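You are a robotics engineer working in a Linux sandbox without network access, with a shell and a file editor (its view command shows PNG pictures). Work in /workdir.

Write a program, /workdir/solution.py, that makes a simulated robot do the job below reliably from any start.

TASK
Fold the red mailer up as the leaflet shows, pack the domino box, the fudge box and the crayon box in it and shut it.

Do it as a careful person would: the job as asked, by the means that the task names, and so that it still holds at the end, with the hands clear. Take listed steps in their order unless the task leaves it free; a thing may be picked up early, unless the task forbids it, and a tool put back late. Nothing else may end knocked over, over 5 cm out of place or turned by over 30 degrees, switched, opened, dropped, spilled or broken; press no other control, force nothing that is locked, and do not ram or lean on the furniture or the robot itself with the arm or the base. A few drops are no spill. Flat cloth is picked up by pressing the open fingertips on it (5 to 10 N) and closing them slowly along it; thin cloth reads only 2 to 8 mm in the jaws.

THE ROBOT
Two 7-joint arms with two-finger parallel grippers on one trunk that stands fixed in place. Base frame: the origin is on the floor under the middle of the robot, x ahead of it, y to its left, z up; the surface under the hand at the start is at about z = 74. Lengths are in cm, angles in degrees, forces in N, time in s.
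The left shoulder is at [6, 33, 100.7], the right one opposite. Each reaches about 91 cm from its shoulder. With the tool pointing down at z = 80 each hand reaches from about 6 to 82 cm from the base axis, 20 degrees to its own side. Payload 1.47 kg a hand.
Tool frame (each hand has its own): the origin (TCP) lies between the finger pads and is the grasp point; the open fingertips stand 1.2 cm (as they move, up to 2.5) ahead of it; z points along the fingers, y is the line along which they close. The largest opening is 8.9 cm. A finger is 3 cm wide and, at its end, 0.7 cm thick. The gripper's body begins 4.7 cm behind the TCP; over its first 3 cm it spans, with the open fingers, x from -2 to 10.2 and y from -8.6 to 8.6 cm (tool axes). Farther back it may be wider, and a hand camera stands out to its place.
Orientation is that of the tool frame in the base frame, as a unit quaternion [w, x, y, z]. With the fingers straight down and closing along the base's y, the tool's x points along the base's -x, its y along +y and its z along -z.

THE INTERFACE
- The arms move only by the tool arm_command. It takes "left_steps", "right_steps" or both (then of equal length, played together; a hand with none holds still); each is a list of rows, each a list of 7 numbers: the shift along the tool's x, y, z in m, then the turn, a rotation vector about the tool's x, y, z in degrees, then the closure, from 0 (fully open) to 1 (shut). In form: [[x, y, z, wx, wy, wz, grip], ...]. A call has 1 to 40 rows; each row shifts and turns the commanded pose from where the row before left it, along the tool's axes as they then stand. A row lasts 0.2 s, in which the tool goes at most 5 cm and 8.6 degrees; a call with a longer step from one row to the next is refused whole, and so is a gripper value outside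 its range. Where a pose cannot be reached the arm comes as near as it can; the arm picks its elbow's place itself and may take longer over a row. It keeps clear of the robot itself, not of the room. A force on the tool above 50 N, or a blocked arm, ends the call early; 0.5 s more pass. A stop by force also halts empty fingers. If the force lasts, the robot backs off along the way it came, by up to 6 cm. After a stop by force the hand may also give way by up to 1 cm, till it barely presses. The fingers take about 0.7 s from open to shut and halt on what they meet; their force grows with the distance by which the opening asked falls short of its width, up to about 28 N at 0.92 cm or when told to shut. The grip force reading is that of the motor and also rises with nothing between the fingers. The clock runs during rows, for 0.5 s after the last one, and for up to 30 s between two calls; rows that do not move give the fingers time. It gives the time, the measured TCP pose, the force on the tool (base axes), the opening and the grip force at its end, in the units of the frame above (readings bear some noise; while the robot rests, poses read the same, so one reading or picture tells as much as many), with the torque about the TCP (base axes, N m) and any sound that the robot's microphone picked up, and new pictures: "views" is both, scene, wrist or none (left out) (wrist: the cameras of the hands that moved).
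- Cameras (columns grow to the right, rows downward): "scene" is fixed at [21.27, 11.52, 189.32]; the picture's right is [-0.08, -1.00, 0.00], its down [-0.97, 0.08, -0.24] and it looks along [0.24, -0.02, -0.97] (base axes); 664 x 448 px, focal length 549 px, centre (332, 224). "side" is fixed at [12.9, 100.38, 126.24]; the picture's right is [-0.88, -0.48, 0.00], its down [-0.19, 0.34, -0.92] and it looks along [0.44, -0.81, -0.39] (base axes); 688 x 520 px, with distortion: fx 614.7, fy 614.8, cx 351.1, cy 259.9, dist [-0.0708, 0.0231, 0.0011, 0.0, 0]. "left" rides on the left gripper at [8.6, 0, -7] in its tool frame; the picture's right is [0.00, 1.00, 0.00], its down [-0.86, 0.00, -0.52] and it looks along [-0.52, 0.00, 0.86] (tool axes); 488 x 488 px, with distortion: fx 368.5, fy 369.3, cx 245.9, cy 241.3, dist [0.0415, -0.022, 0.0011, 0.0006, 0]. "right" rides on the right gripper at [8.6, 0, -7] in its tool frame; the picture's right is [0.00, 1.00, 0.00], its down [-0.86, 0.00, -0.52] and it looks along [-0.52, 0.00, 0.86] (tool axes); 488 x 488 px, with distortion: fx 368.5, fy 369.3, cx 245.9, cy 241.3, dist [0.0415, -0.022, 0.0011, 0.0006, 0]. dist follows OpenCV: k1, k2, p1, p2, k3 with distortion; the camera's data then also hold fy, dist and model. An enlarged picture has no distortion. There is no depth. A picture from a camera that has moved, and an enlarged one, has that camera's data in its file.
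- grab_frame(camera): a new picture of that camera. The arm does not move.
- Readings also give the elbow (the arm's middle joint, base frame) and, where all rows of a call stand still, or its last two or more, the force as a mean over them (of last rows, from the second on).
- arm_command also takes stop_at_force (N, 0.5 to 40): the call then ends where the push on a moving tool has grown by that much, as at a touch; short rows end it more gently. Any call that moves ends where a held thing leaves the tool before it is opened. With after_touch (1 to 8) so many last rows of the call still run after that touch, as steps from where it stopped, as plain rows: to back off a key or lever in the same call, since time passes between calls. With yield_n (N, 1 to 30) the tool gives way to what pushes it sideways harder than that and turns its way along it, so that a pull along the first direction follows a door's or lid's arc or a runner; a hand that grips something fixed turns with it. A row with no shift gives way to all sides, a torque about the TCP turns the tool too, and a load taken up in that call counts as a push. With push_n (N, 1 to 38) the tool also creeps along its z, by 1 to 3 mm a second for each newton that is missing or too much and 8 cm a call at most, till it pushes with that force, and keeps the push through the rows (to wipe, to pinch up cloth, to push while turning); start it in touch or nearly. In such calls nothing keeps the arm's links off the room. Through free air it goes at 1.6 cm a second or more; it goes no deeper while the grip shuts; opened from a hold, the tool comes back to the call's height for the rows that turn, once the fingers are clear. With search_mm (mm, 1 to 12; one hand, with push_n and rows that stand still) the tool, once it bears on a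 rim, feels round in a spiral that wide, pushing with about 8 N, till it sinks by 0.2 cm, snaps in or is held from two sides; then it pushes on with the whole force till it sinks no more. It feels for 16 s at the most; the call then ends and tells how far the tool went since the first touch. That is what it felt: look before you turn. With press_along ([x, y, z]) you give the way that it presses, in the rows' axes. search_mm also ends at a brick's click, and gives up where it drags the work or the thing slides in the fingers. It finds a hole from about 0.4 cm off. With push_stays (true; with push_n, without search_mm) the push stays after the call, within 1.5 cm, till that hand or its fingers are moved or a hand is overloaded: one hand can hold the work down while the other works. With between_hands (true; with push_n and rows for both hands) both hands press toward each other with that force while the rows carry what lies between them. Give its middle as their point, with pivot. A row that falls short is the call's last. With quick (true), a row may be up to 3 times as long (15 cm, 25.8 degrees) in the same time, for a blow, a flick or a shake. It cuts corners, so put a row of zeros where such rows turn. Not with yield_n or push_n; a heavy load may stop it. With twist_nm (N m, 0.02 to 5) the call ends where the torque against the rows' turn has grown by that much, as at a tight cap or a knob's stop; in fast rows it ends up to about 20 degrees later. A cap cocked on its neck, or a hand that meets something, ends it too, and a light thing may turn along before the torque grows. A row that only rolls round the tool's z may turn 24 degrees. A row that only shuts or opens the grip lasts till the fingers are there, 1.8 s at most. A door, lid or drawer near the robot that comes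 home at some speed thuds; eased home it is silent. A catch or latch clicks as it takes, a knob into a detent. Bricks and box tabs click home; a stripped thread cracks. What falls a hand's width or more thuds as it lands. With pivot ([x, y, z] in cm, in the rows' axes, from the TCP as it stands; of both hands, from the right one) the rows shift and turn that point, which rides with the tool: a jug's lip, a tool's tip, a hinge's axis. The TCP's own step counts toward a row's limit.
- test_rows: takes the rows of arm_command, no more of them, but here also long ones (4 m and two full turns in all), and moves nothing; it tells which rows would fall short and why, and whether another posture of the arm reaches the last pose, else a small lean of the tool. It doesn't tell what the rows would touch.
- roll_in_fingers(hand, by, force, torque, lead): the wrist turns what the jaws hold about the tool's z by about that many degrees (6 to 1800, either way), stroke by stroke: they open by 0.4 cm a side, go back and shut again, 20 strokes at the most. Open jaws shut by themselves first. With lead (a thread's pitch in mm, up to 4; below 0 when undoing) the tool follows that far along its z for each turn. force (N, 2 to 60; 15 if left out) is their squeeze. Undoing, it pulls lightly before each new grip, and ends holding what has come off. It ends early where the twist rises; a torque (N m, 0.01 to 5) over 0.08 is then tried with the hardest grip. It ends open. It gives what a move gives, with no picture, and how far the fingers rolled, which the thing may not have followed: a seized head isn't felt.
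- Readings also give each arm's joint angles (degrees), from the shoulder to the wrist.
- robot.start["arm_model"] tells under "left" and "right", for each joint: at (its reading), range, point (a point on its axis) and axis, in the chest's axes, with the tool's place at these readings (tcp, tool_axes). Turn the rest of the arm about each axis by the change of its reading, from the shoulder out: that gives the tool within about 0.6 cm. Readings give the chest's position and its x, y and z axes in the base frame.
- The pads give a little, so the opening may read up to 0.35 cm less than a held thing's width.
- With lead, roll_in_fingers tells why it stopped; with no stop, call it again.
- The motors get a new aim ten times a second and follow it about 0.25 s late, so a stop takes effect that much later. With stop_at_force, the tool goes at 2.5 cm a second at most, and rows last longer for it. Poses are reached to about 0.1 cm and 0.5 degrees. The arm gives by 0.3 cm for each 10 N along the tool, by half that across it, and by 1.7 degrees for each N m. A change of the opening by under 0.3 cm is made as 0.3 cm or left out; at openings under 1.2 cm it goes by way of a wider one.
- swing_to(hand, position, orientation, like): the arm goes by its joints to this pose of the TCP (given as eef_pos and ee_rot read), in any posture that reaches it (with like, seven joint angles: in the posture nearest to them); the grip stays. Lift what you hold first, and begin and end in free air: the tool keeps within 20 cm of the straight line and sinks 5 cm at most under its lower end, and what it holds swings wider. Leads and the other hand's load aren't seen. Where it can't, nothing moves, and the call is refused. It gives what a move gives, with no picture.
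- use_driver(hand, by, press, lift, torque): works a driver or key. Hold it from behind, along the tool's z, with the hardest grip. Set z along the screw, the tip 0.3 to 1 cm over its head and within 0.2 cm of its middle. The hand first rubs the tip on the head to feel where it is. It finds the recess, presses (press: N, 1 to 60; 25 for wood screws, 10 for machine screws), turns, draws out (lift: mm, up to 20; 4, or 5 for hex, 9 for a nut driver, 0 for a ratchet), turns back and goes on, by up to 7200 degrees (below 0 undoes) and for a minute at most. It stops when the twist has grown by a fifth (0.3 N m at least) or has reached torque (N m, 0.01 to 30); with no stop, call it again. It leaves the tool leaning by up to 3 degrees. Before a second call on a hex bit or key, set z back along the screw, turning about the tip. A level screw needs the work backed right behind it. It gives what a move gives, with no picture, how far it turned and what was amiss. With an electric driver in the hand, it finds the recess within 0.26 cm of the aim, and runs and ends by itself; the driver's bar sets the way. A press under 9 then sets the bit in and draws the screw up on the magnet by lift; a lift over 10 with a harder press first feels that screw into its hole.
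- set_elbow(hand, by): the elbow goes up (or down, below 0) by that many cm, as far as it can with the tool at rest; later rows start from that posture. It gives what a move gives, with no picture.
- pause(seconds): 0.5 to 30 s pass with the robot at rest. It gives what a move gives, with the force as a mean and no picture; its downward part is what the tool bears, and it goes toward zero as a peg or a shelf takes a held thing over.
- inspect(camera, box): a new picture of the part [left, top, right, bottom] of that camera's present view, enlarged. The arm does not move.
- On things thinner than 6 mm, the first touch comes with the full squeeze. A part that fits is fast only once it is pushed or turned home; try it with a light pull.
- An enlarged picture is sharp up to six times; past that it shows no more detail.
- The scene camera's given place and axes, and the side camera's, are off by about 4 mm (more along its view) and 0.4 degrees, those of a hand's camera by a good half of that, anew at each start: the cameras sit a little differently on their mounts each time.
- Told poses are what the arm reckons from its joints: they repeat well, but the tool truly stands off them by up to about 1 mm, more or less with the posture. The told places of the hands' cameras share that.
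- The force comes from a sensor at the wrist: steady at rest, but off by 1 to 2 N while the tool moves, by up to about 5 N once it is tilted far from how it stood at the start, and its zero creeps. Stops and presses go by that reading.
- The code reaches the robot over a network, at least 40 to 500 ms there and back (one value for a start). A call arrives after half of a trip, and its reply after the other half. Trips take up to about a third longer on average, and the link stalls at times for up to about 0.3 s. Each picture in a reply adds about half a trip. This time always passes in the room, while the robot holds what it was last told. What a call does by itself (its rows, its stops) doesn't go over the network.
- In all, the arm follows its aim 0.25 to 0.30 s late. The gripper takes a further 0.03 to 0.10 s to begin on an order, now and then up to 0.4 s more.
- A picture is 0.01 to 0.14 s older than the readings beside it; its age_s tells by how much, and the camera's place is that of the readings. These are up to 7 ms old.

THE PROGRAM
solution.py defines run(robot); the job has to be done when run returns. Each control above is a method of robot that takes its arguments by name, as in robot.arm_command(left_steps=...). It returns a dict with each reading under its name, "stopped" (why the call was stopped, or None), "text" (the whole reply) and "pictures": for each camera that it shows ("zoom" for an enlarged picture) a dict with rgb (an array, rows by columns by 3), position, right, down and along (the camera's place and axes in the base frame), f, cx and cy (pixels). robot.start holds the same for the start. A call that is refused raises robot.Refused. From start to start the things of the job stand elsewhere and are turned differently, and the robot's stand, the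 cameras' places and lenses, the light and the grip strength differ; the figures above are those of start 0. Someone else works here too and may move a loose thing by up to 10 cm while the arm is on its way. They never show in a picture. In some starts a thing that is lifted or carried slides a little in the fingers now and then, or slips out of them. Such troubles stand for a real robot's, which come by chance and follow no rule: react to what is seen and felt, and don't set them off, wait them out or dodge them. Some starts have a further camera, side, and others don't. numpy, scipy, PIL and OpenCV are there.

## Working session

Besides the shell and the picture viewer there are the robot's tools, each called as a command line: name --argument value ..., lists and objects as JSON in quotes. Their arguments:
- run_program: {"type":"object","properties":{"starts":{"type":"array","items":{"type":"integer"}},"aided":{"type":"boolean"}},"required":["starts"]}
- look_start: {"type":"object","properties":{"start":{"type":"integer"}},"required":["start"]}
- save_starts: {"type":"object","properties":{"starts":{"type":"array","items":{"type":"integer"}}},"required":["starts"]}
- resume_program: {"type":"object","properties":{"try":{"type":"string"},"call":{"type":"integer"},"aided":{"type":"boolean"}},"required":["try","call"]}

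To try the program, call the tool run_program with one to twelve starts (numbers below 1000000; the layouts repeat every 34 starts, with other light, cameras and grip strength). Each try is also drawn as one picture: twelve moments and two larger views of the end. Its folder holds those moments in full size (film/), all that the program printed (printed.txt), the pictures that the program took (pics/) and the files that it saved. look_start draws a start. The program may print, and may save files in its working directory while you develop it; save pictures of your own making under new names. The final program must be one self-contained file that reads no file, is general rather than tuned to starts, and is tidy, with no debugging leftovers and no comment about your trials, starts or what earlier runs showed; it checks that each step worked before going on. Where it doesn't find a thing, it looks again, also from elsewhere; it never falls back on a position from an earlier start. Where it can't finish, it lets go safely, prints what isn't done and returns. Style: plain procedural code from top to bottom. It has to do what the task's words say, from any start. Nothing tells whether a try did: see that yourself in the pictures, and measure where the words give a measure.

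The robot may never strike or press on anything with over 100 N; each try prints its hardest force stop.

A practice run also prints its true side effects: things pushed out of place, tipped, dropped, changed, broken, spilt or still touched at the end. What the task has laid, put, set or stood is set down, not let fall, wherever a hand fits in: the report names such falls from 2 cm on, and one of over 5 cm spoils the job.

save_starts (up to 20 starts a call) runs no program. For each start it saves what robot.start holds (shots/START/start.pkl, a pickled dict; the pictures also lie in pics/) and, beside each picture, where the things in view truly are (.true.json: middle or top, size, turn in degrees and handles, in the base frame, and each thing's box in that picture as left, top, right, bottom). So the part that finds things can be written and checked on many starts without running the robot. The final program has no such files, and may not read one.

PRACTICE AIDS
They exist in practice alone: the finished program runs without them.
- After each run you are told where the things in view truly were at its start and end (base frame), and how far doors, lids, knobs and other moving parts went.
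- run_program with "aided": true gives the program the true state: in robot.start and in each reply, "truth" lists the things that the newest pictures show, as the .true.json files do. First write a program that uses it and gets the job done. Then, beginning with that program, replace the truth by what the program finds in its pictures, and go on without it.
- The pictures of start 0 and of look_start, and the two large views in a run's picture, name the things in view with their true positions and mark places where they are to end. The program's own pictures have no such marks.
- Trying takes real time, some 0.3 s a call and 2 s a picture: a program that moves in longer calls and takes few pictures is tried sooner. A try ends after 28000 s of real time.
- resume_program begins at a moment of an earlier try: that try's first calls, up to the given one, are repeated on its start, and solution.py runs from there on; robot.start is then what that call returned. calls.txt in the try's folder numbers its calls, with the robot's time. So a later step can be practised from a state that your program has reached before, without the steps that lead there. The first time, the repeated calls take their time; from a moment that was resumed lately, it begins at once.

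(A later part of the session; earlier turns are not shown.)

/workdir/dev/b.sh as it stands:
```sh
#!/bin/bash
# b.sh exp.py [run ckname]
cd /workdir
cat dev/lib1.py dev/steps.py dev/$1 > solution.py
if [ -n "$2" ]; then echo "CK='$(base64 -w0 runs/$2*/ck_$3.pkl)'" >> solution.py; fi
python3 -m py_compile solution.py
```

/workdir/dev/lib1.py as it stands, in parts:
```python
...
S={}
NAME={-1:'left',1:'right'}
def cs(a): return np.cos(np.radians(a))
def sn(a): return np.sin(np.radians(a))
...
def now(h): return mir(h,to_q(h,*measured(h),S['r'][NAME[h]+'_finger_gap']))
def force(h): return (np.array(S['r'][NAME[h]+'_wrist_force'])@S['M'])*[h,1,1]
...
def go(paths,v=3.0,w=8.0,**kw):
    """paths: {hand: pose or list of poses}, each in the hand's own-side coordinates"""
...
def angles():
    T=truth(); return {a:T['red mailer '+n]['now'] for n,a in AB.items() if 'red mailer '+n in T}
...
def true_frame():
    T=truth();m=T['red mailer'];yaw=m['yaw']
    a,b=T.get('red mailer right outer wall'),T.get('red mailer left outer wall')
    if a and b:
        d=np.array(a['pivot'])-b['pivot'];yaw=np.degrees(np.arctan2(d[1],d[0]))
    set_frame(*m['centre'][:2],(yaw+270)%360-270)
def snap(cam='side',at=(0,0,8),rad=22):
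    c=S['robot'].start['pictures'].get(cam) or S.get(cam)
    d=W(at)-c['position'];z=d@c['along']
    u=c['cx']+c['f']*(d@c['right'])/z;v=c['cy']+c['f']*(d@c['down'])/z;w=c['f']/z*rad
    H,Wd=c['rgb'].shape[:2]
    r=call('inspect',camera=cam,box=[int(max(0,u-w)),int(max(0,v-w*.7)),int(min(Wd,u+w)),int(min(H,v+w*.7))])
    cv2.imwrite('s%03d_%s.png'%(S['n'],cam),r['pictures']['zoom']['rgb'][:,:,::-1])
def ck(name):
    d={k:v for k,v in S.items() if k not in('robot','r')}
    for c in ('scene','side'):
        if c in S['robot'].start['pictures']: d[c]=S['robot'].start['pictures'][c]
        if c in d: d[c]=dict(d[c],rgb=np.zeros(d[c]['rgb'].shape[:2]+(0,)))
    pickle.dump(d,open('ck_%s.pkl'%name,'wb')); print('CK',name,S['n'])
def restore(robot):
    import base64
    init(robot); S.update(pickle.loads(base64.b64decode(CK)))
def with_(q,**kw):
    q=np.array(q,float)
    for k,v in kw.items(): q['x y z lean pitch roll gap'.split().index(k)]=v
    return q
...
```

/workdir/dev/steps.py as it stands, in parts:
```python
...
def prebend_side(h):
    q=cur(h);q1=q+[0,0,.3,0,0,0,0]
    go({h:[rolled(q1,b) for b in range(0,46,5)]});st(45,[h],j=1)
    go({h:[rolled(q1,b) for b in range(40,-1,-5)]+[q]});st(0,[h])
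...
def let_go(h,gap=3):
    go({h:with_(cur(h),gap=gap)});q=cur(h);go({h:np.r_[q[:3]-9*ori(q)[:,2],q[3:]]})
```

```bash
cd /workdir && cat dev/chk.py && cat dev/kin.py && cat dev/mont.py && ls dev runs | head -80
```

```text
import sys; sys.path.insert(0,'/workdir/dev')
exec(open('/workdir/dev/lib1.py').read()); exec(open('/workdir/dev/model.py').read())
from kin import fk,ik
def gboxes(gap):
    g=gap/2;d=tip_len(0)-tip_len(gap);B={}
    for s in(1,-1):
        y=lambda a,b:sorted((s*a,s*b))
        B['f%d'%s]=[(-1.6,1.6),y(g,g+.6),(0,1.1)]
        B['f%d.'%s]=[(-1.6,1.6),y(g,g+1.25),(1.1,4.4)]
        B['link%d'%s]=[(-1.6,1.6),y(g+.65,g+2.3),(4.4,5.4)]
        B['lnk%d'%s]=[(-1.6,1.6),y(g*.8+.8,g+3.3),(5.4,6.9)]
        th=48.7*gap/8.88;hh=6.1+5.5*cs(th-8.55)+2*sn(th)-3.5*cs(th)
        B['kn%d'%s]=[(-.8,.8),y(2,3.7+2*cs(th)+3.5*sn(th)+g*.2),(hh-1.5,hh+2)]
    B['body']=[(-2.7,2.7),(-4.5,4.5),(7.8-d,12-d)];B['body2']=[(-3.75,3.75),(-5,5),(12-d,20-d)];B['conn']=[(-6,-3),(-1.8,1.8),(11.3-d,15-d)]
    B['cam']=[(8,11.7),(-1.5,1.5),(9.2-d,12.7-d)];B['strut']=[(3.5,8),(-.8,.8),(12-d,15.6-d)];B['wrist']=[(-4.5,4.5),(-6.5,6.5),(18-d,33-d)]
    return {k:np.array(v,float) for k,v in B.items()}
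def grid(poly):
    P=np.array(poly,np.float32);o=[a+(b-a)*t for a,b in zip(P,np.roll(P,-1,0)) for t in np.linspace(0,1,int(np.linalg.norm(b-a)/.25)+2)]
    o+=[(x,y) for x in np.arange(P[:,0].min(),P[:,0].max(),.4) for y in np.arange(P[:,1].min(),P[:,1].max(),.4) if cv2.pointPolygonTest(P,(float(x),float(y)),False)>0]
    return np.c_[np.array(o),np.zeros(len(o))]
G={n:grid(v[3]) for n,v in PANELS.items()}
def sd(P,b):
    d=np.abs(P-b.mean(1))-(b[:,1]-b[:,0])/2
    return np.linalg.norm(np.maximum(d,0),axis=1)+np.minimum(d.max(1),0)
def surf(b):
    g=np.stack(np.meshgrid(*[np.linspace(a,c,int((c-a)/1.5)+2) for a,c in b]),-1).reshape(-1,3)
    return g[np.abs(sd(g,b))<1e-6]
def chk(poses,A,lim=.6,tag='',j=True,fingers=False):
    X=placed(A);out=[];T={}
    for h,q in poses.items():
        q=mir(h,q);T[h]=(ori(q)*[1,1,-1],q[:3],gboxes(q[6]))
    for h,(R,t,B) in T.items():
        for n in PANELS:
            P=(G[n]@X[n][0].T+X[n][1]-t)@R
            d=min((sd(P,b).min()-.15,k) for k,b in B.items() if fingers or k[0]!='f')
            if d[0]<lim: out.append('%s.%s-%s %.1f'%(NAME[h][0],d[1],n,d[0]))
        d=min(((surf(b)@R.T+t)[:,2].min(),k) for k,b in B.items() if k[0]!='f')
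        if d[0]<lim+.3: out.append('%s.%s-table %.1f'%(NAME[h][0],d[1],d[0]))
    if len(T)==2:
        (R,t,B),(R2,t2,B2)=T[1],T[-1]
        d=min((sd((surf(b)@R.T+t-t2)@R2,b2).min(),k,k2) for k,b in B.items() for k2,b2 in B2.items())
        if d[0]<4: out.append('r.%s-l.%s %.1f'%(d[1],d[2],d[0]))
    if j:
        for h,q in poses.items():
            p,R=tcp(np.array(q,float));best=None
            for j7 in(-120,0,120):
                jj,e=ik(p,R,(25,15,0,110,-q[3],60,j7))
                if best is None or e<best[1]-.01: best=(jj,e)
            out.append('%s j%s e%.1f'%(NAME[h][0],np.round(best[0]).astype(int),best[1]))
    print(tag,'; '.join(out))
set_frame(44,0,-90)

def sweep(h,path,As,other=None,lim=.8,tag='',skip=()):
    path=np.array(path,float);best={}
    if isinstance(As,dict): As=[As]*len(path)
    for i in range(len(path)-1):
        n=int(max(np.linalg.norm(path[i+1,:3]-path[i,:3])/.5,np.abs(path[i+1,3:6]-path[i,3:6]).max()/6))+2
        for u in np.linspace(0,1,n):
            q=mir(h,path[i]*(1-u)+path[i+1]*u);A={k:As[i].get(k,0)*(1-u)+As[i+1].get(k,0)*u for k in PANELS};X=placed(A)
            R,t,B=ori(q)*[1,1,-1],q[:3],gboxes(q[6])
            def note(n,d):
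                if d[0]<best.get(n,(9,))[0]: best[n]=(d[0],d[1],i+u)
            for n in PANELS:
                P=(G[n]@X[n][0].T+X[n][1]-t)@R
                note(n,min((sd(P,b).min()-.15,k) for k,b in B.items() if not(n in skip and k[0]=='f')))
            C={k:np.array(np.meshgrid(*b)).reshape(3,-1).T@R.T+t for k,b in B.items()}
            note('table',min((c[:,2].min()-1.2,k) for k,c in C.items() if k[0]!='f'))
            if other is not None:
                o=mir(-h,other);R2,t2,B2=ori(o)*[1,1,-1],o[:3],gboxes(o[6])
                note('other',min((sd((surf(b)@R.T+t-t2)@R2,b2).min()-2,k+'/'+k2) for k,b in B.items() if k[0] in'bcwk' for k2,b2 in B2.items() if k2[0] in 'bcwk'))
    print(tag,'; '.join('%s-%s %.1f@%.1f'%(n,v[1],v[0],v[2]) for n,v in best.items() if v[0]<lim))
import pickle,numpy as np
from scipy.spatial.transform import Rotation as Rot
from scipy.optimize import least_squares
AM=pickle.load(open('/workdir/shots/0/start.pkl','rb'))['arm_model']['right']
def fk(j):
    R=np.eye(3);t=np.zeros(3);P=[]
    for k in range(7):
        p=np.array(AM['point'][k]);a=np.array(AM['axis'][k]);a=a/np.linalg.norm(a)
        P.append(R@p+t+[0,0,100.7])
        Q=Rot.from_rotvec(a*np.radians(j[k]-AM['at'][k])).as_matrix()
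        t=t+R@(p-Q@p);R=R@Q
    return R@np.array(AM['tcp'])+t+[0,0,100.7],R@np.array(AM['tool_axes']).T,np.array(P)
def ik(p,R,j0=(30,10,0,110,0,60,0),wt=.01):
    rg=np.array(AM['range']);j0=np.array(j0,float)
    def f(j):
        a,B,_=fk(j);return np.r_[a-p,Rot.from_matrix(B.T@R).as_rotvec()*30,(j-j0)*wt*[1,1,1,1,1,1,.2]]
    s=least_squares(f,j0,bounds=(rg[:,0],rg[:,1]));j0=s.x;wt=1e-4;s=least_squares(f,j0,bounds=(rg[:,0],rg[:,1]))
    return s.x,np.linalg.norm(s.fun[:6])
import sys,cv2,numpy as np
def mont(files,out,cols=2,w=None):
    ims=[cv2.imread(f) for f in files]
    if w: ims=[cv2.resize(i,(w,int(i.shape[0]*w/i.shape[1])),interpolation=cv2.INTER_AREA) for i in ims]
    H=max(i.shape[0] for i in ims);W=max(i.shape[1] for i in ims)
    rows=(len(ims)+cols-1)//cols
    M=np.zeros((rows*H,cols*W,3),np.uint8)
    for k,i in enumerate(ims):
        r,c=divmod(k,cols);M[r*H:r*H+i.shape[0],c*W:c*W+i.shape[1]]=i
        cv2.putText(M,files[k].split('/')[-1][:-4],(c*W+3,r*H+14),0,0.5,(0,0,0),3)
        cv2.putText(M,files[k].split('/')[-1][:-4],(c*W+3,r*H+14),0,0.5,(0,255,255),1)
    cv2.imwrite(out,M)
if __name__=='__main__':
    mont(sys.argv[3:],'tmp/m.png',int(sys.argv[1]),int(sys.argv[2]) or None)
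dev:
b.sh
chk.py
e1.py
e2.py
e3.py
e4.py
geo.py
kin.py
lib0.py
lib1.py
model.py
mont.py
outl.py
overview.py
rect.py
steps.py
table.py

runs:
003_start0
004_start30
005_start30
006_start30
007_start30
008_start30
009_start30
010_start30
011_start30
012_start30
013_start30
014_start30
015_start30
016_start30
017_start30
018_start30
019_start30
020_start30
021_start30
022_start30
023_start30
024_start30
025_start30
026_start30
027_start30
028_start30
029_start30
```

View /workdir/start0/pics/000_scene.png

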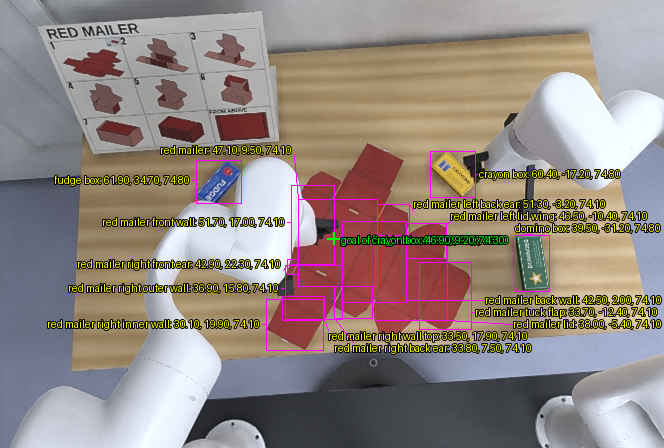

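```bash
cd /workdir && for r in 023 024 028 029; do echo == $r; cat runs/${r}_start30/printed.txt | cut -c1-170 | tail -28; ls runs/${r}_start30; done
```

```text
== 023
93 down |l [7.1 1.2 2.2] g3.8 F[-1.1  0.1  0.2] |r [ 2.2 -5.1  4.5] g0.3 F[ 2.1 -3.   9. ] M[-0.3 -0.  -0. ] 0 t0 F90 lI73
94 2.5 |l [7.3 1.2 2.5] g2.6 F[-1.7  0.4 -0.4]  lI83
95 1.4 |l [7.7 1.2 2.5] g1.7 F[-3.3 -0.6  0.1]  lT75 lI97
96 0.9 |l [8.  1.2 2.5] g1.0 F[-1.8 -1.4  0.6]  lO90 lT69 lI110
97 0.6 |l [8.1 1.2 2.5] g0.9 F[ 0.1 -0.1  0. ]  lT70
100 0 |l [8.1 1.2 2.5] g0.9 F[ 2.  -2.9  7.8]  
12.0
101 1 |l [8.1 1.2 2.5] g0.9 F[ 3.7 -5.4 15.1]  lbe90 lT72 lI108
11.8
102 2 |l [8.1 1.3 2.3] g0.9 F[ 4.5 -4.5 16.8]  lT74 lI106
12.8
103 3 |l [8.  1.4 1.9] g0.9 F[ 4.4 -3.9 17. ]  lT75 lI105
12.9
106 out |l [ 8.2  1.3 10.2] g2.8 F[ 0.6  0.2 -0.3] |r [ 2.4 -5.1  4.5] g0.3 F[-0.8 -0.6  6.1]  
CK i 106
calls.txt
ck_i.pkl
film
film.png
pics
printed.txt
s098_right.png
s099_right.png
s104_right.png
solution.py
== 024
108 8 |l [ 7.8 -0.   7.9] g0.0 F[-0.1 -0.2 -0.2]  
109 7.7 |l [7.7 0.  7.7] g0.0 F[ 0.1 -1.7  4.4]  
110 7.5 |l [7.7 0.  7.7] g0.0 F[ 0.7 -2.7  7.8]  B57 lT76 lI103
111 7.3 |l [7.7 0.  7.6] g0.0 F[ 1.6 -4.8 13. ]  lT78 lI101
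   >> 112 ['heard: click']
112 7.1 |l [7.6 0.  7.6] g0.0 F[ 2.7 -7.  18.5]  lT80 lI100
113 6.9 |l [7.6 0.  7.6] g0.0 F[ 2.3 -8.  21.3]  
114 up |l [ 7.7  0.  11.7] g0.0 F[-0.1 -0.1 -0.2] |r [ 2.5 -5.2  4.6] g0.3 F[-0.5 -0.6  7.5]  
CK j 116
calls.txt
ck_j.pkl
film
film.png
pics
printed.txt
s115_right.png
s116_side.png
solution.py
== 028
85 90 |r [12.1  0.2 12.6] g4.6 F[ 0.7 -0.   0.3]  F92 B89 rO85 rT7 rI6
86 flat |r [7.  0.2 8. ] g5.4 F[ 0.6 -0.5  4.1] M[-0.1 -0.1 -0. ] -1 t0 rfe90 rbe90 rO90 rT68 rI26
87 plough |r [7.1 0.2 2.7] g3.8 F[-0.7 -0.2  1.6] M[-0.1 -0.1 -0. ] -1 t0 rT70 rI86
89 pinch |r [8.1 0.3 2.7] g0.9 F[-1.   0.5  0.6]  rT69 rI111
90 2.4 |r [8.1 0.3 2.6] g0.9 F[ 2.8 -3.   9.4]  
91 2 |r [8.1 0.3 2.6] g0.9 F[ 5.7 -6.1 17.8]  
92 1.6 |r [8.1 0.3 2.6] g0.9 F[ 7.6 -9.5 26.3]  
95 out |l [7.9 0.9 0.9] g0.3 F[-1.2 -0.2  3.8] |r [ 8.1  0.3 10.6] g2.8 F[ 0.3 -0.1  0.6] M[0.2 0.1 0.1] 1 t0 rfe87 lfe89 lbe89 rT39 rI65
98 press |r [7.8 1.4 7.9] g0.0 F[ 7.3 -6.4 21.1] M[ 0.2  0.1 -0. ] 1 t0 rfe88 rO50 rT42 rI77
99 up |l [7.9 0.9 0.9] g0.3 F[-0.3 -0.8  4.9] |r [7.9 1.4 9.9] g0.0 F[ 0.1 -0.   0.2] M[0.2 0.1 0.1] 1 t0 rfe87 rbe88 rT39 rI65
CK j 99
   >> 101 ['stopped in row 6 (right hand): the force on the tool passed its limit at 54 N (the readings are from after the stop); the commanded pose is now the measured o
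101 STOP |l [8.5 1.1 0.9] g0.3 F[3.5 0.9 2.1] |r [8.7 0.7 6.2] g4.0 F[ 2.2 -1.7  4.3] M[-0.5  0.2 -0. ] 0 t0 lfe90 rbe84 lbe90 rO32 rT117 rI3
Traceback (most recent call last):
  File "solution.py", line 232, in run
    pinch_side(1);let_go(-1);go({-1:[26,-2,20,0,-14,180,4.5]});st('',j=1)
    ~~~~~~~~~~^^^
  File "solution.py", line 223, in pinch_side
    go({h:[with_(q,z=10,gap=4),with_(q,gap=4)]},v=1.5);go({h:q});go({h:up(h,-.3)});st('pinched')
    ~~^^^^^^^^^^^^^^^^^^^^^^^^^^^^^^^^^^^^^^^^^^^^^^^^
  File "solution.py", line 63, in go
    st('STOP');raise RuntimeError('stopped')
               ^^^^^^^^^^^^^^^^^^^^^^^^^^^^^
RuntimeError: stopped
calls.txt
ck_f.pkl
ck_g.pkl
ck_i.pkl
ck_j.pkl
film
film.png
pics
printed.txt
s100_side.png
solution.py
== 029
82 45 |l [ 2.6  0.9 12.1] g0.3 F[ 0.4 -0.3  1.3][-102  -28  149  107  -27   75 -125] M[ 2.6 -0.   5.9] 0 t44 lbe90
83 0 |l [8.1 1.  0.9] g0.3 F[ 0.1 -0.5  3.7]  
84 pre |r [28.1  0.2  2.4] g4.6 F[ 0.5 -0.2  0.2][  -4    4   17  153  -25   10 -143]  
85 90 |r [12.1  0.2 12.6] g4.6 F[ 0.7 -0.   0.3]  F92 B89 rO85 rT7 rI6
86 flat |r [7.  0.3 8. ] g5.4 F[1.2 0.1 2.6] M[-0.1 -0.1 -0. ] -1 t0 rfe90 rbe90 rO90 rT67 rI27
87 plough |r [7.  2.2 3.1] g3.7 F[-0.3 -0.4  0.6]  rT72 rI83
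89 pinch |r [8.  2.2 3.1] g0.9 F[-0.1  0.7  0.7][ 22  18  17 131 -71  23 -78]  rT69 rI111
90 2.6 |r [8.1 2.3 3.1] g0.9 F[ 3.2 -2.9  9.8]  
91 2.2 |r [8.  2.3 2.8] g0.9 F[ 4.  -2.5 13.5]  
92 1.8 |r [8.  2.4 2.8] g0.9 F[ 7.  -5.5 22.5]  
93 1.5 |r [8.  2.4 2.7] g0.9 F[ 6.8 -6.2 26.5]  
94 1.2 |r [8.  2.4 2.7] g0.9 F[ 8.9 -8.2 33.1]  
97 out |l [7.9 0.9 0.9] g0.3 F[-0.7 -1.2  4.7] |r [ 8.1 -2.  10.6] g3.0 F[ 0.7 -0.   0.6] M[ 0.1 -0.1 -0. ] -1 t0 rfe87 rO51 rT39 rI66
Traceback (most recent call last):
  File "solution.py", line 227, in run
    prebend_side(-1);true_frame();side_wall(1);ck('j');snap();true_frame()
                                  ~~~~~~~~~^^^
  File "solution.py", line 219, in side_wall
    assert angles()['lr'[h>0]+'O']>85
           ^^^^^^^^^^^^^^^^^^^^^^^^^^
AssertionError
calls.txt
film
film.png
printed.txt
solution.py
```

```bash
cd /workdir && cat > dev/e4.py <<'E'
def fine(tag,h=1):
    A=angles();c='lr'[h>0]
    print(S['n'],tag,now(h)[:3],'g%.2f'%now(h)[6],'G%.0f'%S['r'][NAME[h]+'_grasp_force'],force(h),[A.get(k) for k in(c+'O',c+'T',c+'I','F','B')])
def run(robot):
    restore(robot);true_frame()
    prebend_side(-1);true_frame()
    h=1;y=.3;p=-14
    E=lambda a:[8.32+15*cs(a)+3.6,y,max(2.4,15*sn(a)-2.35),0,p,180,4.5]
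    C=lambda x,z,g:[x+.6+g/2,y,z,0,p,180,g]
    go({h:[with_(E(0),x=28,z=10),with_(E(0),x=28)]})
    go({h:[E(b) for b in range(15,91,5)]})
    go({h:[C(8.32-4.8*sn(b)+.15*cs(b),7.8+4.8*cs(b)+.15*sn(b),4.5+b/90) for b in range(10,91,10)]})
    P=lambda g,z=3.2:[8.5-max(g,1)/2,2.3,z,0,-28,180,g]
    go({h:[C(3.6,6,5.2),C(4,4.2,4.5),with_(P(3.8),x=7)]},v=.5);fine('plough');ck('j')
    go({h:[P(2.5)]},v=.2);fine(2.5)
    go({h:[P(1.8)]},v=.2);fine(1.8)
    for z in(2.8,2.5,2.2,2.0):
        go({h:P(1.8,z)},v=.15);fine(z)
    snap(at=(8,0,7),rad=9)
    for g in(1.5,1.2,.9,.6):
        go({h:P(g,z)},v=.15);fine(g)
    for z in(1.7,1.4):
        go({h:P(g,z)},v=.15);fine(z)
    snap(at=(8,0,7),rad=9)
E
dev/b.sh e4.py 028 i
```

```text
(no output)
```

resume_program --try "028_start30" --call 81 --aided true

```text
start 30: the program ran to its end; ended at 218 s after 20 calls; force stops 0; side effects: mailer left front ear is still touched; mailer left back ear is still touched; mailer right side is still touched; mailer right roll is still touched; mailer right inner is still touched; picture: runs/030_start30/film.png
truly, at the start (base frame, cm): red mailer middle [50.0, 9.2, 74.1], turned -76.0 degrees; domino box middle [45.7, -30.0, 74.8], turned 128.0 degrees; red mailer inside top [50.4, 9.3, 74.3], turned -76.0 degrees; fudge box middle [57.9, 43.7, 74.8], turned -127.0 degrees; crayon box middle [69.4, -9.2, 74.8], turned 143.0 degrees; red mailer left wall top middle [46.1, 24.7, 74.1], turned to 0.0 degrees (shut 90.0, open 0.0); red mailer left inner wall middle [45.2, 28.5, 74.1], turned to 0.0 degrees (shut 90.0, open 0.0); red mailer left outer wall middle [47.1, 20.9, 74.1], turned to -0.0 degrees (shut 90.0, open 0.0); red mailer left back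 ear middle [55.9, 21.3, 74.1], turned to 0.0 degrees (shut 90.0, open 0.0); red mailer left front ear middle [39.1, 17.1, 74.1], turned to -0.0 degrees (shut 90.0, open 0.0); red mailer right inner wall middle [54.9, -10.0, 74.1], turned to 0.0 degrees (shut 90.0, open 0.0); red mailer right wall top middle [53.9, -6.3, 74.1], turned to 0.0 degrees (shut 90.0, open 0.0); red mailer right front ear middle [44.2, -2.8, 74.1], turned to -0.0 degrees (shut 90.0, open 0.0); red mailer right outer wall middle [53.0, -2.4, 74.1], turned to -0.0 degrees (shut 90.0, open 0.0); red mailer left lid wing middle [64.4, 23.1, 74.1], turned to 0.0 degrees (shut 90.0, open 0.0); red mailer back wall middle [58.6, 11.4, 74.1], turned to -0.0 degrees (shut 90.0, open 0.0)
truly, at the end (base frame, cm): red mailer middle [45.1, 6.0, 74.1], turned -90.0 degrees; domino box middle [45.7, -30.0, 74.8], turned 128.0 degrees; red mailer inside top [45.5, 6.0, 74.3], turned -90.0 degrees; fudge box middle [57.9, 43.7, 74.8], turned -127.0 degrees; crayon box middle [75.5, 0.0, 74.8], turned 131.0 degrees; red mailer right inner wall middle [45.2, -1.5, 78.1], turned to 106.4 degrees (shut 90.0, open 0.0); red mailer right outer wall middle [45.2, -2.4, 77.8], turned to 89.7 degrees (shut 90.0, open 0.0); red mailer right back ear middle [48.1, -2.0, 77.7], turned to 89.5 degrees (shut 90.0, open 0.0); red mailer left back ear middle [48.0, 14.0, 77.7], turned to 89.8 degrees (shut 90.0, open 0.0); red mailer right wall top middle [45.2, -2.1, 81.6], turned to 69.9 degrees (shut 90.0, open 0.0); red mailer left front ear middle [42.3, 13.9, 77.6], turned to 89.7 degrees (shut 90.0, open 0.0); red mailer right front ear middle [42.4, -2.1, 77.6], turned to 89.5 degrees (shut 90.0, open 0.0);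 red mailer left outer wall middle [45.1, 18.0, 74.2], turned to 0.1 degrees (shut 90.0, open 0.0); red mailer left wall top middle [45.0, 21.9, 74.2], turned to 0.2 degrees (shut 90.0, open 0.0); red mailer right lid wing middle [50.5, -3.9, 86.3], turned to 0.0 degrees (shut 90.0, open 0.0); red mailer back wall middle [50.4, 6.0, 77.8], turned to 88.9 degrees (shut 90.0, open 0.0)
truly, parts that move: red mailer left wall top turns from 90 (shut) to 0 (open) degrees: 0 at the start, 0 to 0.2 on the way, 0.2 at the end; red mailer left inner wall turns from 90 (shut) to 0 (open) degrees: 0 at the start, -0.1 to 0 on the way, -0.1 at the end; red mailer left outer wall turns from 90 (shut) to 0 (open) degrees: -0 at the start, -0 to 0.3 on the way, 0.1 at the end; red mailer left back ear turns from 90 (shut) to 0 (open) degrees: 0 at the start, 0 to 90.6 on the way, 89.8 at the end; red mailer left front ear turns from 90 (shut) to 0 (open) degrees: -0 at the start, -0 to 90.7 on the way, 89.7 at the end; red mailer right inner wall turns from 90 (shut) to 0 (open) degrees: 0 at the start, 0 to 106.4 on the way, 106.4 at the end; red mailer right wall top turns from 90 (shut) to 0 (open) degrees: 0 at the start, 0 to 73.1 on the way, 69.9 at the end; red mailer right front ear turns from 90 (shut) to 0 (open) degrees: -0 at the start, -0 to 89.7 on the way, 89.5 at the end
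82 45 |l [ 2.6  0.9 12.1] g0.3 F[ 0.4 -0.3  1.3][-102  -28  149  107  -27   75 -125] M[ 2.6 -0.   5.9] 0 t44 lbe90
83 0 |l [8.1 1.  0.9] g0.3 F[ 0.1 -0.5  3.7]  
87 plough [7.1 2.1 3.1] g3.72 G0 [-0.6 -0.8  0.8] [88.3, 68.0, 86.8, None, 88.9]
CK j 87
88 2.5 [7.4 2.3 3.1] g2.36 G1 [ 0.5 -0.2  0.7] [89.1, 67.1, 97.7, None, 88.9]
89 1.8 [7.6 2.2 3.1] g1.88 G1 [-0.1  0.2  0.7] [89.4, 66.9, 103.1, None, 88.9]
90 2.8 [7.7 2.2 2.8] g1.84 G0 [ 0.3 -0.3  3.3] [89.5, 67.9, 103.3, None, 88.9]
91 2.5 [7.6 2.2 2.7] g1.84 G1 [ 1.4 -1.5  6.9] [89.5, 71.9, 99.2, None, 88.9]
92 2.2 [7.6 2.2 2.7] g1.84 G1 [ 2.3 -3.2 13.2] [89.5, 72.4, 98.5, None, 88.9]
93 2.0 [7.6 2.2 2.7] g1.84 G0 [ 3.2 -3.8 15.7] [89.5, 72.8, 98.1, None, 88.9]
95 1.5 [7.7 2.2 2.7] g1.67 G3 [ 1.4 -3.3 16. ] [89.4, 73.1, 99.4, None, 88.9]
96 1.2 [7.8 2.2 2.7] g1.56 G9 [-0.4 -2.6 15.3] [89.5, 72.5, 101.0, None, 88.9]
97 0.9 [7.8 2.2 2.7] g1.52 G13 [-1.1 -2.  15.5] [89.6, 71.8, 102.4, None, 88.9]
98 0.6 [7.9 2.3 2.6] g1.31 G14 [-0.8 -2.7 15.7] [89.7, 70.0, 106.1, None, 88.9]
99 1.7 [7.9 2.3 2.6] g1.31 G14 [ 2.1 -4.7 21.8] [89.7, 69.9, 106.3, None, 88.9]
100 1.4 [7.9 2.3 2.6] g1.31 G14 [ 4.2 -6.5 28.4] [89.7, 69.9, 106.4, None, 88.9]
```

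```bash
cd /workdir && python3 dev/mont.py 2 700 runs/030_start30/s0*_side.png runs/030_start30/s1*_side.png
```

```text
(no output)
```

View /workdir/tmp/m.png

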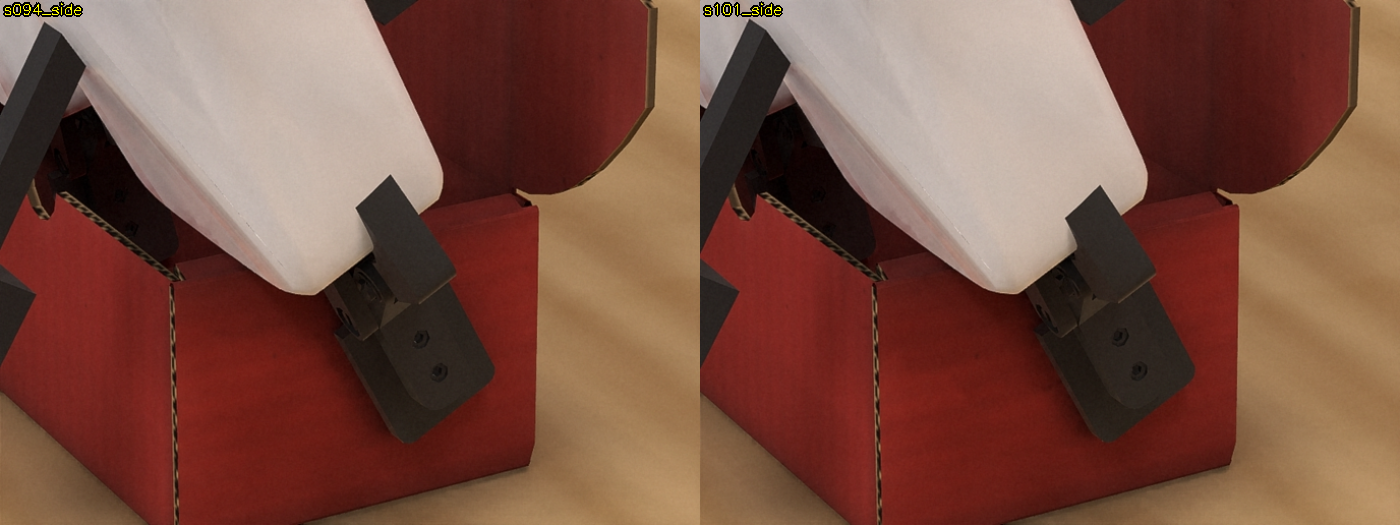

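```bash
cd /workdir && cat >> dev/lib1.py <<'E'
def fine(tag,h=1):
    A=angles();c='lr'[h>0]
    print(S['n'],tag,now(h)[:3],'g%.2f'%now(h)[6],'G%.0f'%S['r'][NAME[h]+'_grasp_force'],force(h),[A.get(k) for k in(c+'O',c+'T',c+'I','F','B')])
E
cat > dev/e4.py <<'E'
def run(robot):
    restore(robot);true_frame()
    h=1
    P=lambda g,z=2.2:[8.5-max(g,1)/2,.8,z,0,-14,180,g]
    go({h:[with_(P(3.8,2.6),x=7),P(2.5)]},v=.3);fine(2.5)
    go({h:[P(1.4)]},v=.2);fine(1.4)
    go({h:[P(.5)]},v=.2);fine(.5)
    for z in(1.9,1.6,1.3,1,.7,.4,.1,-.2):
        go({h:P(.5,z)},v=.15);fine(z)
        if force(h)[2]>36: break
    z=now(h)[2]-.5
    for g in(.5,.8,1.1,1.4):
        go({h:P(g,z)},v=.15);fine(g)
    let_go(h);fine('out')
E
dev/b.sh e4.py 030 j
```

```text
(no output)
```

resume_program --try "030_start30" --call 87 --aided true

```text
start 30: the program ran to its end; ended at 227 s after 17 calls; force stops 0; side effects: mailer left front ear is still touched; mailer left back ear is still touched; picture: runs/031_start30/film.png
truly, at the start (base frame, cm): red mailer middle [50.0, 9.2, 74.1], turned -76.0 degrees; domino box middle [45.7, -30.0, 74.8], turned 128.0 degrees; red mailer inside top [50.4, 9.3, 74.3], turned -76.0 degrees; fudge box middle [57.9, 43.7, 74.8], turned -127.0 degrees; crayon box middle [69.4, -9.2, 74.8], turned 143.0 degrees; red mailer left wall top middle [46.1, 24.7, 74.1], turned to 0.0 degrees (shut 90.0, open 0.0); red mailer left inner wall middle [45.2, 28.5, 74.1], turned to 0.0 degrees (shut 90.0, open 0.0); red mailer left outer wall middle [47.1, 20.9, 74.1], turned to -0.0 degrees (shut 90.0, open 0.0); red mailer left back ear middle [55.9, 21.3, 74.1], turned to 0.0 degrees (shut 90.0, open 0.0); red mailer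 left front ear middle [39.1, 17.1, 74.1], turned to -0.0 degrees (shut 90.0, open 0.0); red mailer right inner wall middle [54.9, -10.0, 74.1], turned to 0.0 degrees (shut 90.0, open 0.0); red mailer right wall top middle [53.9, -6.3, 74.1], turned to 0.0 degrees (shut 90.0, open 0.0); red mailer right front ear middle [44.2, -2.8, 74.1], turned to -0.0 degrees (shut 90.0, open 0.0); red mailer right outer wall middle [53.0, -2.4, 74.1], turned to -0.0 degrees (shut 90.0, open 0.0); red mailer left lid wing middle [64.4, 23.1, 74.1], turned to 0.0 degrees (shut 90.0, open 0.0); red mailer back wall middle [58.6, 11.4, 74.1], turned to -0.0 degrees (shut 90.0, open 0.0)
truly, at the end (base frame, cm): red mailer middle [45.1, 5.9, 74.1], turned -90.0 degrees; domino box middle [45.7, -30.0, 74.8], turned 128.0 degrees; red mailer inside top [45.5, 5.9, 74.3], turned -90.0 degrees; fudge box middle [57.9, 43.7, 74.8], turned -127.0 degrees; crayon box middle [75.5, 0.0, 74.8], turned 131.0 degrees; red mailer left back ear middle [48.1, 13.9, 77.7], turned to 89.6 degrees (shut 90.0, open 0.0); red mailer left front ear middle [42.4, 13.9, 77.6], turned to 89.6 degrees (shut 90.0, open 0.0); red mailer right inner wall middle [45.2, -3.8, 81.9], turned to 66.3 degrees (shut 90.0, open 0.0); red mailer left outer wall middle [45.1, 17.9, 74.2], turned to 0.4 degrees (shut 90.0, open 0.0); red mailer right lid wing middle [50.4, -4.0, 86.3], turned to 0.0 degrees (shut 90.0, open 0.0); red mailer right wall top middle [45.2, -7.1, 80.1], turned to 39.9 degrees (shut 90.0, open 0.0); red mailer right front ear middle [42.4, -2.2, 77.6], turned to 87.3 degrees (shut 90.0, open 0.0); red mailer left wall top middle [45.1, 21.9, 74.2], turned to 0.2 degrees (shut 90.0, open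 0.0); red mailer back wall middle [50.4, 5.9, 77.8], turned to 89.1 degrees (shut 90.0, open 0.0); red mailer right outer wall middle [45.2, -4.8, 77.0], turned to 50.6 degrees (shut 90.0, open 0.0); red mailer right back ear middle [48.1, -2.2, 77.7], turned to 87.5 degrees (shut 90.0, open 0.0)
truly, parts that move: red mailer left wall top turns from 90 (shut) to 0 (open) degrees: 0 at the start, 0 to 0.2 on the way, 0.2 at the end; red mailer left inner wall turns from 90 (shut) to 0 (open) degrees: 0 at the start, -0.1 to 0 on the way, -0.1 at the end; red mailer left outer wall turns from 90 (shut) to 0 (open) degrees: -0 at the start, -0 to 0.4 on the way, 0.4 at the end; red mailer left back ear turns from 90 (shut) to 0 (open) degrees: 0 at the start, 0 to 90.6 on the way, 89.6 at the end; red mailer left front ear turns from 90 (shut) to 0 (open) degrees: -0 at the start, -0 to 90.7 on the way, 89.6 at the end; red mailer right inner wall turns from 90 (shut) to 0 (open) degrees: 0 at the start, 0 to 112.5 on the way, 66.3 at the end; red mailer right wall top turns from 90 (shut) to 0 (open) degrees: 0 at the start, 0 to 69.8 on the way, 39.9 at the end; red mailer right front ear turns from 90 (shut) to 0 (open) degrees: -0 at the start, -0 to 89.7 on the way, 87.3 at the end
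88 2.5 [7.3 0.7 2.1] g2.56 G0 [-0.5  0.1  1.5] [89.6, 67.4, 97.3, 91.1, 88.9]
89 1.4 [7.9 0.8 2.1] g1.27 G1 [0.3 0.2 0.5] [89.9, 67.4, 109.3, 91.1, 88.9]
90 0.5 [8.1 0.8 2.1] g0.91 G9 [-1.2 -0.1  0.5] [90.1, 67.4, 112.5, None, 88.9]
91 1.9 [8.1 0.8 2.1] g0.91 G10 [ 1.6 -2.3  7.1] [90.1, 67.5, 112.5, None, 88.9]
92 1.6 [8.  0.8 2.1] g0.91 G10 [ 3.5 -4.6 12.9] [90.1, 67.5, 112.5, None, 88.9]
93 1.3 [8.  0.8 1.9] g0.91 G10 [ 3.5 -3.2 13.8] [90.1, 67.5, 112.4, 91.1, 88.9]
94 1 [8.  0.9 1.6] g0.91 G10 [ 4.1 -3.1 13.8] [90.1, 67.6, 112.4, 91.1, 88.9]
95 0.7 [8.1 0.9 1.5] g0.91 G10 [ 5.9 -4.4 19.5] [90.1, 67.7, 112.3, 91.1, 88.9]
96 0.4 [8.  0.9 1.5] g0.91 G9 [ 8.  -6.9 26.1] [90.0, 68.2, 111.8, 91.1, 88.9]
97 0.1 [8.  1.  1.5] g0.91 G10 [ 9.6 -8.1 30.5] [90.0, 68.8, 111.2, 91.1, 88.9]
98 -0.2 [8.  1.  1.5] g0.91 G10 [ 10.2 -10.   36.7] [90.0, 69.5, 110.5, 91.1, 88.9]
99 0.5 [8.  1.  1.5] g0.97 G9 [ 2.2 -1.9 13.3] [90.0, 69.8, 110.2, 91.1, 88.9]
100 0.8 [8.  0.9 1.4] g1.04 G6 [ 2.8 -1.3 13.6] [89.9, 69.2, 109.8, 91.1, 88.9]
101 1.1 [8.  0.9 1.4] g1.12 G1 [ 2.5  1.1 12.9] [90.0, 68.9, 109.5, 91.1, 88.9]
102 1.4 [7.9 1.  1.4] g1.44 G0 [ 5.9 -0.7 13.5] [89.9, 69.2, 107.8, 91.1, 88.9]
104 out [ 7.9 -1.5  9.6] g2.96 G0 [ 0.4 -0.1  0.4] [50.6, 39.9, 66.3, None, 89.1]
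```

```bash
cd /workdir && python3 dev/mont.py 2 520 runs/023_start30/s0*_right.png runs/023_start30/s1*_right.png runs/024_start30/s115_right.png; sed -n '/^def run/,$p' runs/023_start30/solution.py | cut -c1-200 | head -30; python3 - <<'E'
import json,glob
d=json.load(open(glob.glob('shots/30/pics/*scene.true.json')[0]))
for t in (d if isinstance(d,list) else d.get('things',d)):
    if 'right' in t['name'] and ('wall' in t['name']) or t['name'] in('red mailer','red mailer inside'): print(t)
E
```

```text
def run(robot):
    restore(robot);h=-1
    go({1:up(1,-.8),-1:up(-1,-.2)},v=.2);st('down');true_frame()
    C=lambda x,z,g:[x+.6+g/2,1.2,z,0,0,180,g]
    for g in(2.5,1.4,.9,.6):
        go({h:C(8.5-max(g,1)/2-g/2-.6,2.6,g)},v=.2);st(g,[h])
    pic(1);zoom(1,(-7.5,0,1),2.5)
    for k in range(4):
        go({h:up(h,-.3)},v=.1);st(k,[h]);print(S['r']['left_grasp_force'])
    zoom(1,(-7.5,0,1),2.5)
    go({h:with_(cur(h),gap=2.8)},v=.2);go({h:up(h,9)});st('out');ck('i')
CK='gASV5AYAAAAAAAB9lCiMAW6US1yMBHJvbGyUfZQoSwGMFm51bXB5Ll9jb3JlLm11bHRpYXJyYXmUjAZzY2FsYXKUk5SMBW51bXB5lIwFZHR5cGWUk5SMAmY4lImIh5RSlChLA4wBPJROTk5K/////0r/////SwB0lGJDCAC6irz0Fta/lIaUUpRK/////2gGaAxD
{'name': 'red mailer', 'centre': [50.0, 9.2, 74.1], 'size': [16.6, 10.3, 0.3], 'yaw': -76.0, 'tilt': 0, 'foot_top_z': [74.0, 74.3], 'box': [274, 203, 359, 263]}
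{'name': 'red mailer inside', 'top': [50.4, 9.3, 74.3], 'size': [12.2, 7.6], 'yaw': -76.0}
{'name': 'red mailer right inner wall', 'centre': [54.9, -10.0, 74.1], 'handles': [[55.6, -12.8, 74.1]], 'moves': 'turns', 'axis': [-0.97, -0.24, 0.0], 'pivot': [54.0, -6.6, 74.1], 'now': 0.0, 'shut_open': [90.0, 0.0], 'box': [387, 197, 429, 241]}
{'name': 'red mailer right wall top', 'centre': [53.9, -6.3, 74.1], 'moves': 'turns', 'axis': [-0.97, -0.24, 0.0], 'pivot': [53.9, -5.9, 74.1], 'now': 0.0, 'shut_open': [90.0, 0.0], 'box': [384, 198, 396, 242]}
{'name': 'red mailer right outer wall', 'centre': [53.0, -2.4, 74.1], 'moves': 'turns', 'axis': [-0.97, -0.24, 0.0], 'pivot': [52.1, 1.2, 74.1], 'now': -0.0, 'shut_open': [90.0, 0.0], 'box': [350, 197, 394, 249]}
```

View /workdir/tmp/m.png

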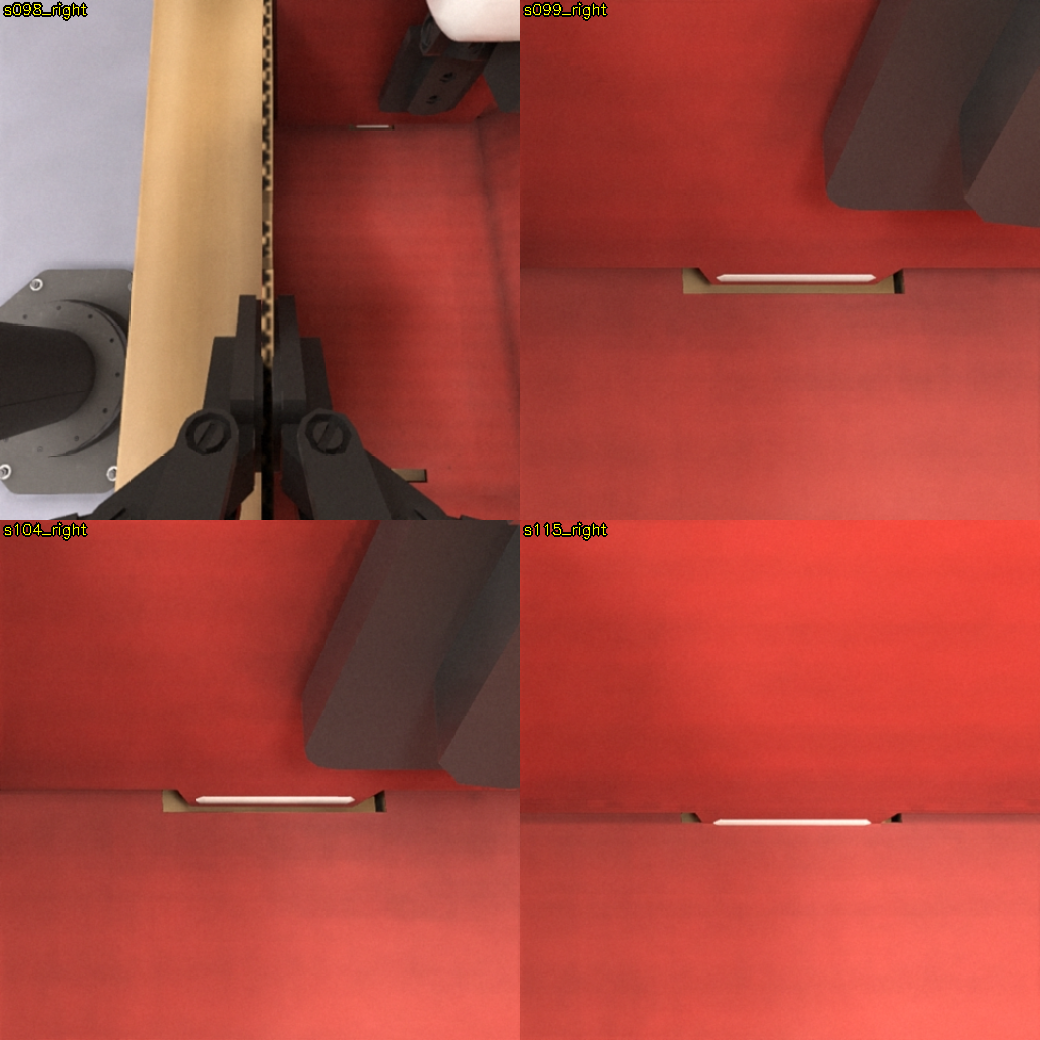

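```bash
cd /workdir && cat > dev/e4.py <<'E'
def run(robot):
    restore(robot);true_frame()
    h=1
    P=lambda g,z=2.2:[8.5-max(g,1)/2,.8,z,0,-14,180,g]
    go({h:[with_(P(3.8,2.6),x=7),with_(P(3.8,1.8),x=7)]},v=.3);fine(3.8)
    for z in(1.4,1.1,.8,.5,.2):
        go({h:with_(P(3.8,z),x=7)},v=.15);fine(z)
    go({h:with_(P(3.8),x=7)},v=.3);fine('up')
    go({h:[P(2.5)]},v=.2);fine(2.5)
    go({h:[P(1.4)]},v=.2);fine(1.4)
    go({h:[P(.5)]},v=.2);fine(.5)
    go({h:[P(0)]},v=.2);fine(0)
    go({h:[P(1.2)]},v=.2);fine(1.2)
    for z in(1.3,1,.7,.4,.1):
        go({h:P(1.2,z)},v=.15);fine(z)
        if force(h)[2]>25: break
    go({h:P(1.2)},v=.3)
    let_go(h);fine('out');ck('k')
E
dev/b.sh e4.py 030 j
```

```text
(no output)
```

resume_program --try "030_start30" --call 87 --aided true

```text
start 30: the program ran to its end; ended at 232 s after 19 calls; force stops 0; side effects: mailer left front ear is still touched; mailer left back ear is still touched; picture: runs/032_start30/film.png
truly, at the start (base frame, cm): red mailer middle [50.0, 9.2, 74.1], turned -76.0 degrees; domino box middle [45.7, -30.0, 74.8], turned 128.0 degrees; red mailer inside top [50.4, 9.3, 74.3], turned -76.0 degrees; fudge box middle [57.9, 43.7, 74.8], turned -127.0 degrees; crayon box middle [69.4, -9.2, 74.8], turned 143.0 degrees; red mailer left wall top middle [46.1, 24.7, 74.1], turned to 0.0 degrees (shut 90.0, open 0.0); red mailer left inner wall middle [45.2, 28.5, 74.1], turned to 0.0 degrees (shut 90.0, open 0.0); red mailer left outer wall middle [47.1, 20.9, 74.1], turned to -0.0 degrees (shut 90.0, open 0.0); red mailer left back ear middle [55.9, 21.3, 74.1], turned to 0.0 degrees (shut 90.0, open 0.0); red mailer left front ear middle [39.1, 17.1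, 74.1], turned to -0.0 degrees (shut 90.0, open 0.0); red mailer right inner wall middle [54.9, -10.0, 74.1], turned to 0.0 degrees (shut 90.0, open 0.0); red mailer right wall top middle [53.9, -6.3, 74.1], turned to 0.0 degrees (shut 90.0, open 0.0); red mailer right front ear middle [44.2, -2.8, 74.1], turned to -0.0 degrees (shut 90.0, open 0.0); red mailer right outer wall middle [53.0, -2.4, 74.1], turned to -0.0 degrees (shut 90.0, open 0.0); red mailer left lid wing middle [64.4, 23.1, 74.1], turned to 0.0 degrees (shut 90.0, open 0.0); red mailer back wall middle [58.6, 11.4, 74.1], turned to -0.0 degrees (shut 90.0, open 0.0)
truly, at the end (base frame, cm): red mailer middle [45.2, 6.0, 74.1], turned -90.0 degrees; domino box middle [45.7, -30.0, 74.8], turned 128.0 degrees; red mailer inside top [45.6, 6.0, 74.3], turned -90.0 degrees; fudge box middle [57.9, 43.7, 74.8], turned -127.0 degrees; crayon box middle [75.5, 0.0, 74.8], turned 131.0 degrees; red mailer left back ear middle [48.1, 14.0, 77.7], turned to 89.9 degrees (shut 90.0, open 0.0); red mailer left front ear middle [42.4, 13.9, 77.6], turned to 89.9 degrees (shut 90.0, open 0.0); red mailer left outer wall middle [45.2, 18.0, 74.2], turned to 0.1 degrees (shut 90.0, open 0.0); red mailer right wall top middle [45.2, -2.1, 81.6], turned to 69.4 degrees (shut 90.0, open 0.0); red mailer right lid wing middle [50.5, -3.9, 86.3], turned to 0.0 degrees (shut 90.0, open 0.0); red mailer left wall top middle [45.2, 21.9, 74.2], turned to 0.2 degrees (shut 90.0, open 0.0); red mailer right inner wall middle [45.2, -1.7, 78.1], turned to 109.2 degrees (shut 90.0, open 0.0); red mailer back wall middle [50.4, 6.0, 77.8], turned to 88.8 degrees (shut 90.0, open 0.0); red mailer right outer wall middle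 [45.2, -2.4, 77.8], turned to 89.9 degrees (shut 90.0, open 0.0); red mailer right front ear middle [42.4, -2.1, 77.6], turned to 89.5 degrees (shut 90.0, open 0.0); red mailer front wall middle [40.1, 6.0, 77.8], turned to 91.1 degrees (shut 90.0, open 0.0)
truly, parts that move: red mailer left wall top turns from 90 (shut) to 0 (open) degrees: 0 at the start, 0 to 0.2 on the way, 0.2 at the end; red mailer left inner wall turns from 90 (shut) to 0 (open) degrees: 0 at the start, 0 to 0 on the way, 0 at the end; red mailer left outer wall turns from 90 (shut) to 0 (open) degrees: -0 at the start, -0 to 0.1 on the way, 0.1 at the end; red mailer left back ear turns from 90 (shut) to 0 (open) degrees: 0 at the start, 0 to 90.1 on the way, 89.9 at the end; red mailer left front ear turns from 90 (shut) to 0 (open) degrees: -0 at the start, -0 to 90.2 on the way, 89.9 at the end; red mailer right inner wall turns from 90 (shut) to 0 (open) degrees: 0 at the start, 0 to 110.3 on the way, 109.2 at the end; red mailer right wall top turns from 90 (shut) to 0 (open) degrees: 0 at the start, 0 to 95.6 on the way, 69.4 at the end; red mailer right front ear turns from 90 (shut) to 0 (open) degrees: -0 at the start, -0 to 90 on the way, 89.5 at the end
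88 3.8 [7.1 0.7 1.7] g3.69 G0 [ 0.2 -0.   1.6] [88.7, 65.4, 93.8, 91.1, 88.9]
89 1.4 [7.1 0.7 1.6] g3.69 G0 [ 0.5 -1.4  6.3] [88.6, 68.2, 90.9, 91.1, 88.9]
90 1.1 [7.  0.7 1.5] g3.69 G0 [ 1.9 -2.8 10.2] [88.7, 76.5, 82.5, 91.1, 88.9]
91 0.8 [7.  0.7 1.5] g3.69 G0 [ 4.9 -5.2 17.8] [88.7, 76.8, 82.0, 91.1, 88.9]
92 0.5 [6.8 0.7 1.3] g3.69 G0 [-0.1 -3.9 17.7] [89.5, 95.6, 61.8, 91.0, 88.8]
93 0.2 [6.7 0.7 1.3] g3.69 G0 [ 1.7 -6.2 23.7] [90.3, 95.2, 61.7, 91.0, 88.8]
94 up [7.2 0.8 2.1] g3.69 G1 [-0.3  0.3  0.4] [88.9, 85.5, 72.7, 91.1, 88.8]
95 2.5 [7.3 0.8 2.1] g2.53 G0 [-0.4 -0.1  0.1] [89.1, 84.8, 79.9, 91.0, 88.8]
96 1.4 [7.7 0.8 2.2] g1.73 G7 [-2.1  0.4  1.9] [89.4, 74.3, 98.0, 91.1, 88.8]
97 0.5 [8.1 0.8 2.2] g0.91 G12 [-1.3  1.9  2.1] [90.0, 69.8, 110.3, 91.0, 88.8]
98 0 [8.1 0.8 2.2] g0.91 G12 [-0.4  0.5  2.8] [90.0, 70.3, 109.8, 91.1, 88.8]
99 1.2 [8.  0.7 2.1] g1.16 G0 [0.3 0.3 0.3] [89.9, 69.2, 109.7, 91.1, 88.8]
100 1.3 [8.  0.7 1.5] g1.16 G0 [ 2.2 -1.9  6.8] [90.0, 69.6, 109.3, 91.1, 88.8]
101 1 [8.  0.7 1.5] g1.20 G1 [ 4.7 -4.1 13.5] [90.2, 69.6, 109.2, 91.0, 88.8]
102 0.7 [7.9 0.7 1.4] g1.23 G1 [ 5.5 -6.  19.7] [90.3, 69.6, 109.2, 91.0, 88.8]
103 0.4 [7.9 0.7 1.4] g1.23 G2 [ 8.  -8.4 26.3] [90.3, 69.7, 109.0, 91.0, 88.8]
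106 out [ 8.  -1.5 10.7] g2.96 G0 [0.5 0.1 0.2] [89.9, 69.4, 109.2, 91.1, 88.8]
CK k 106
```

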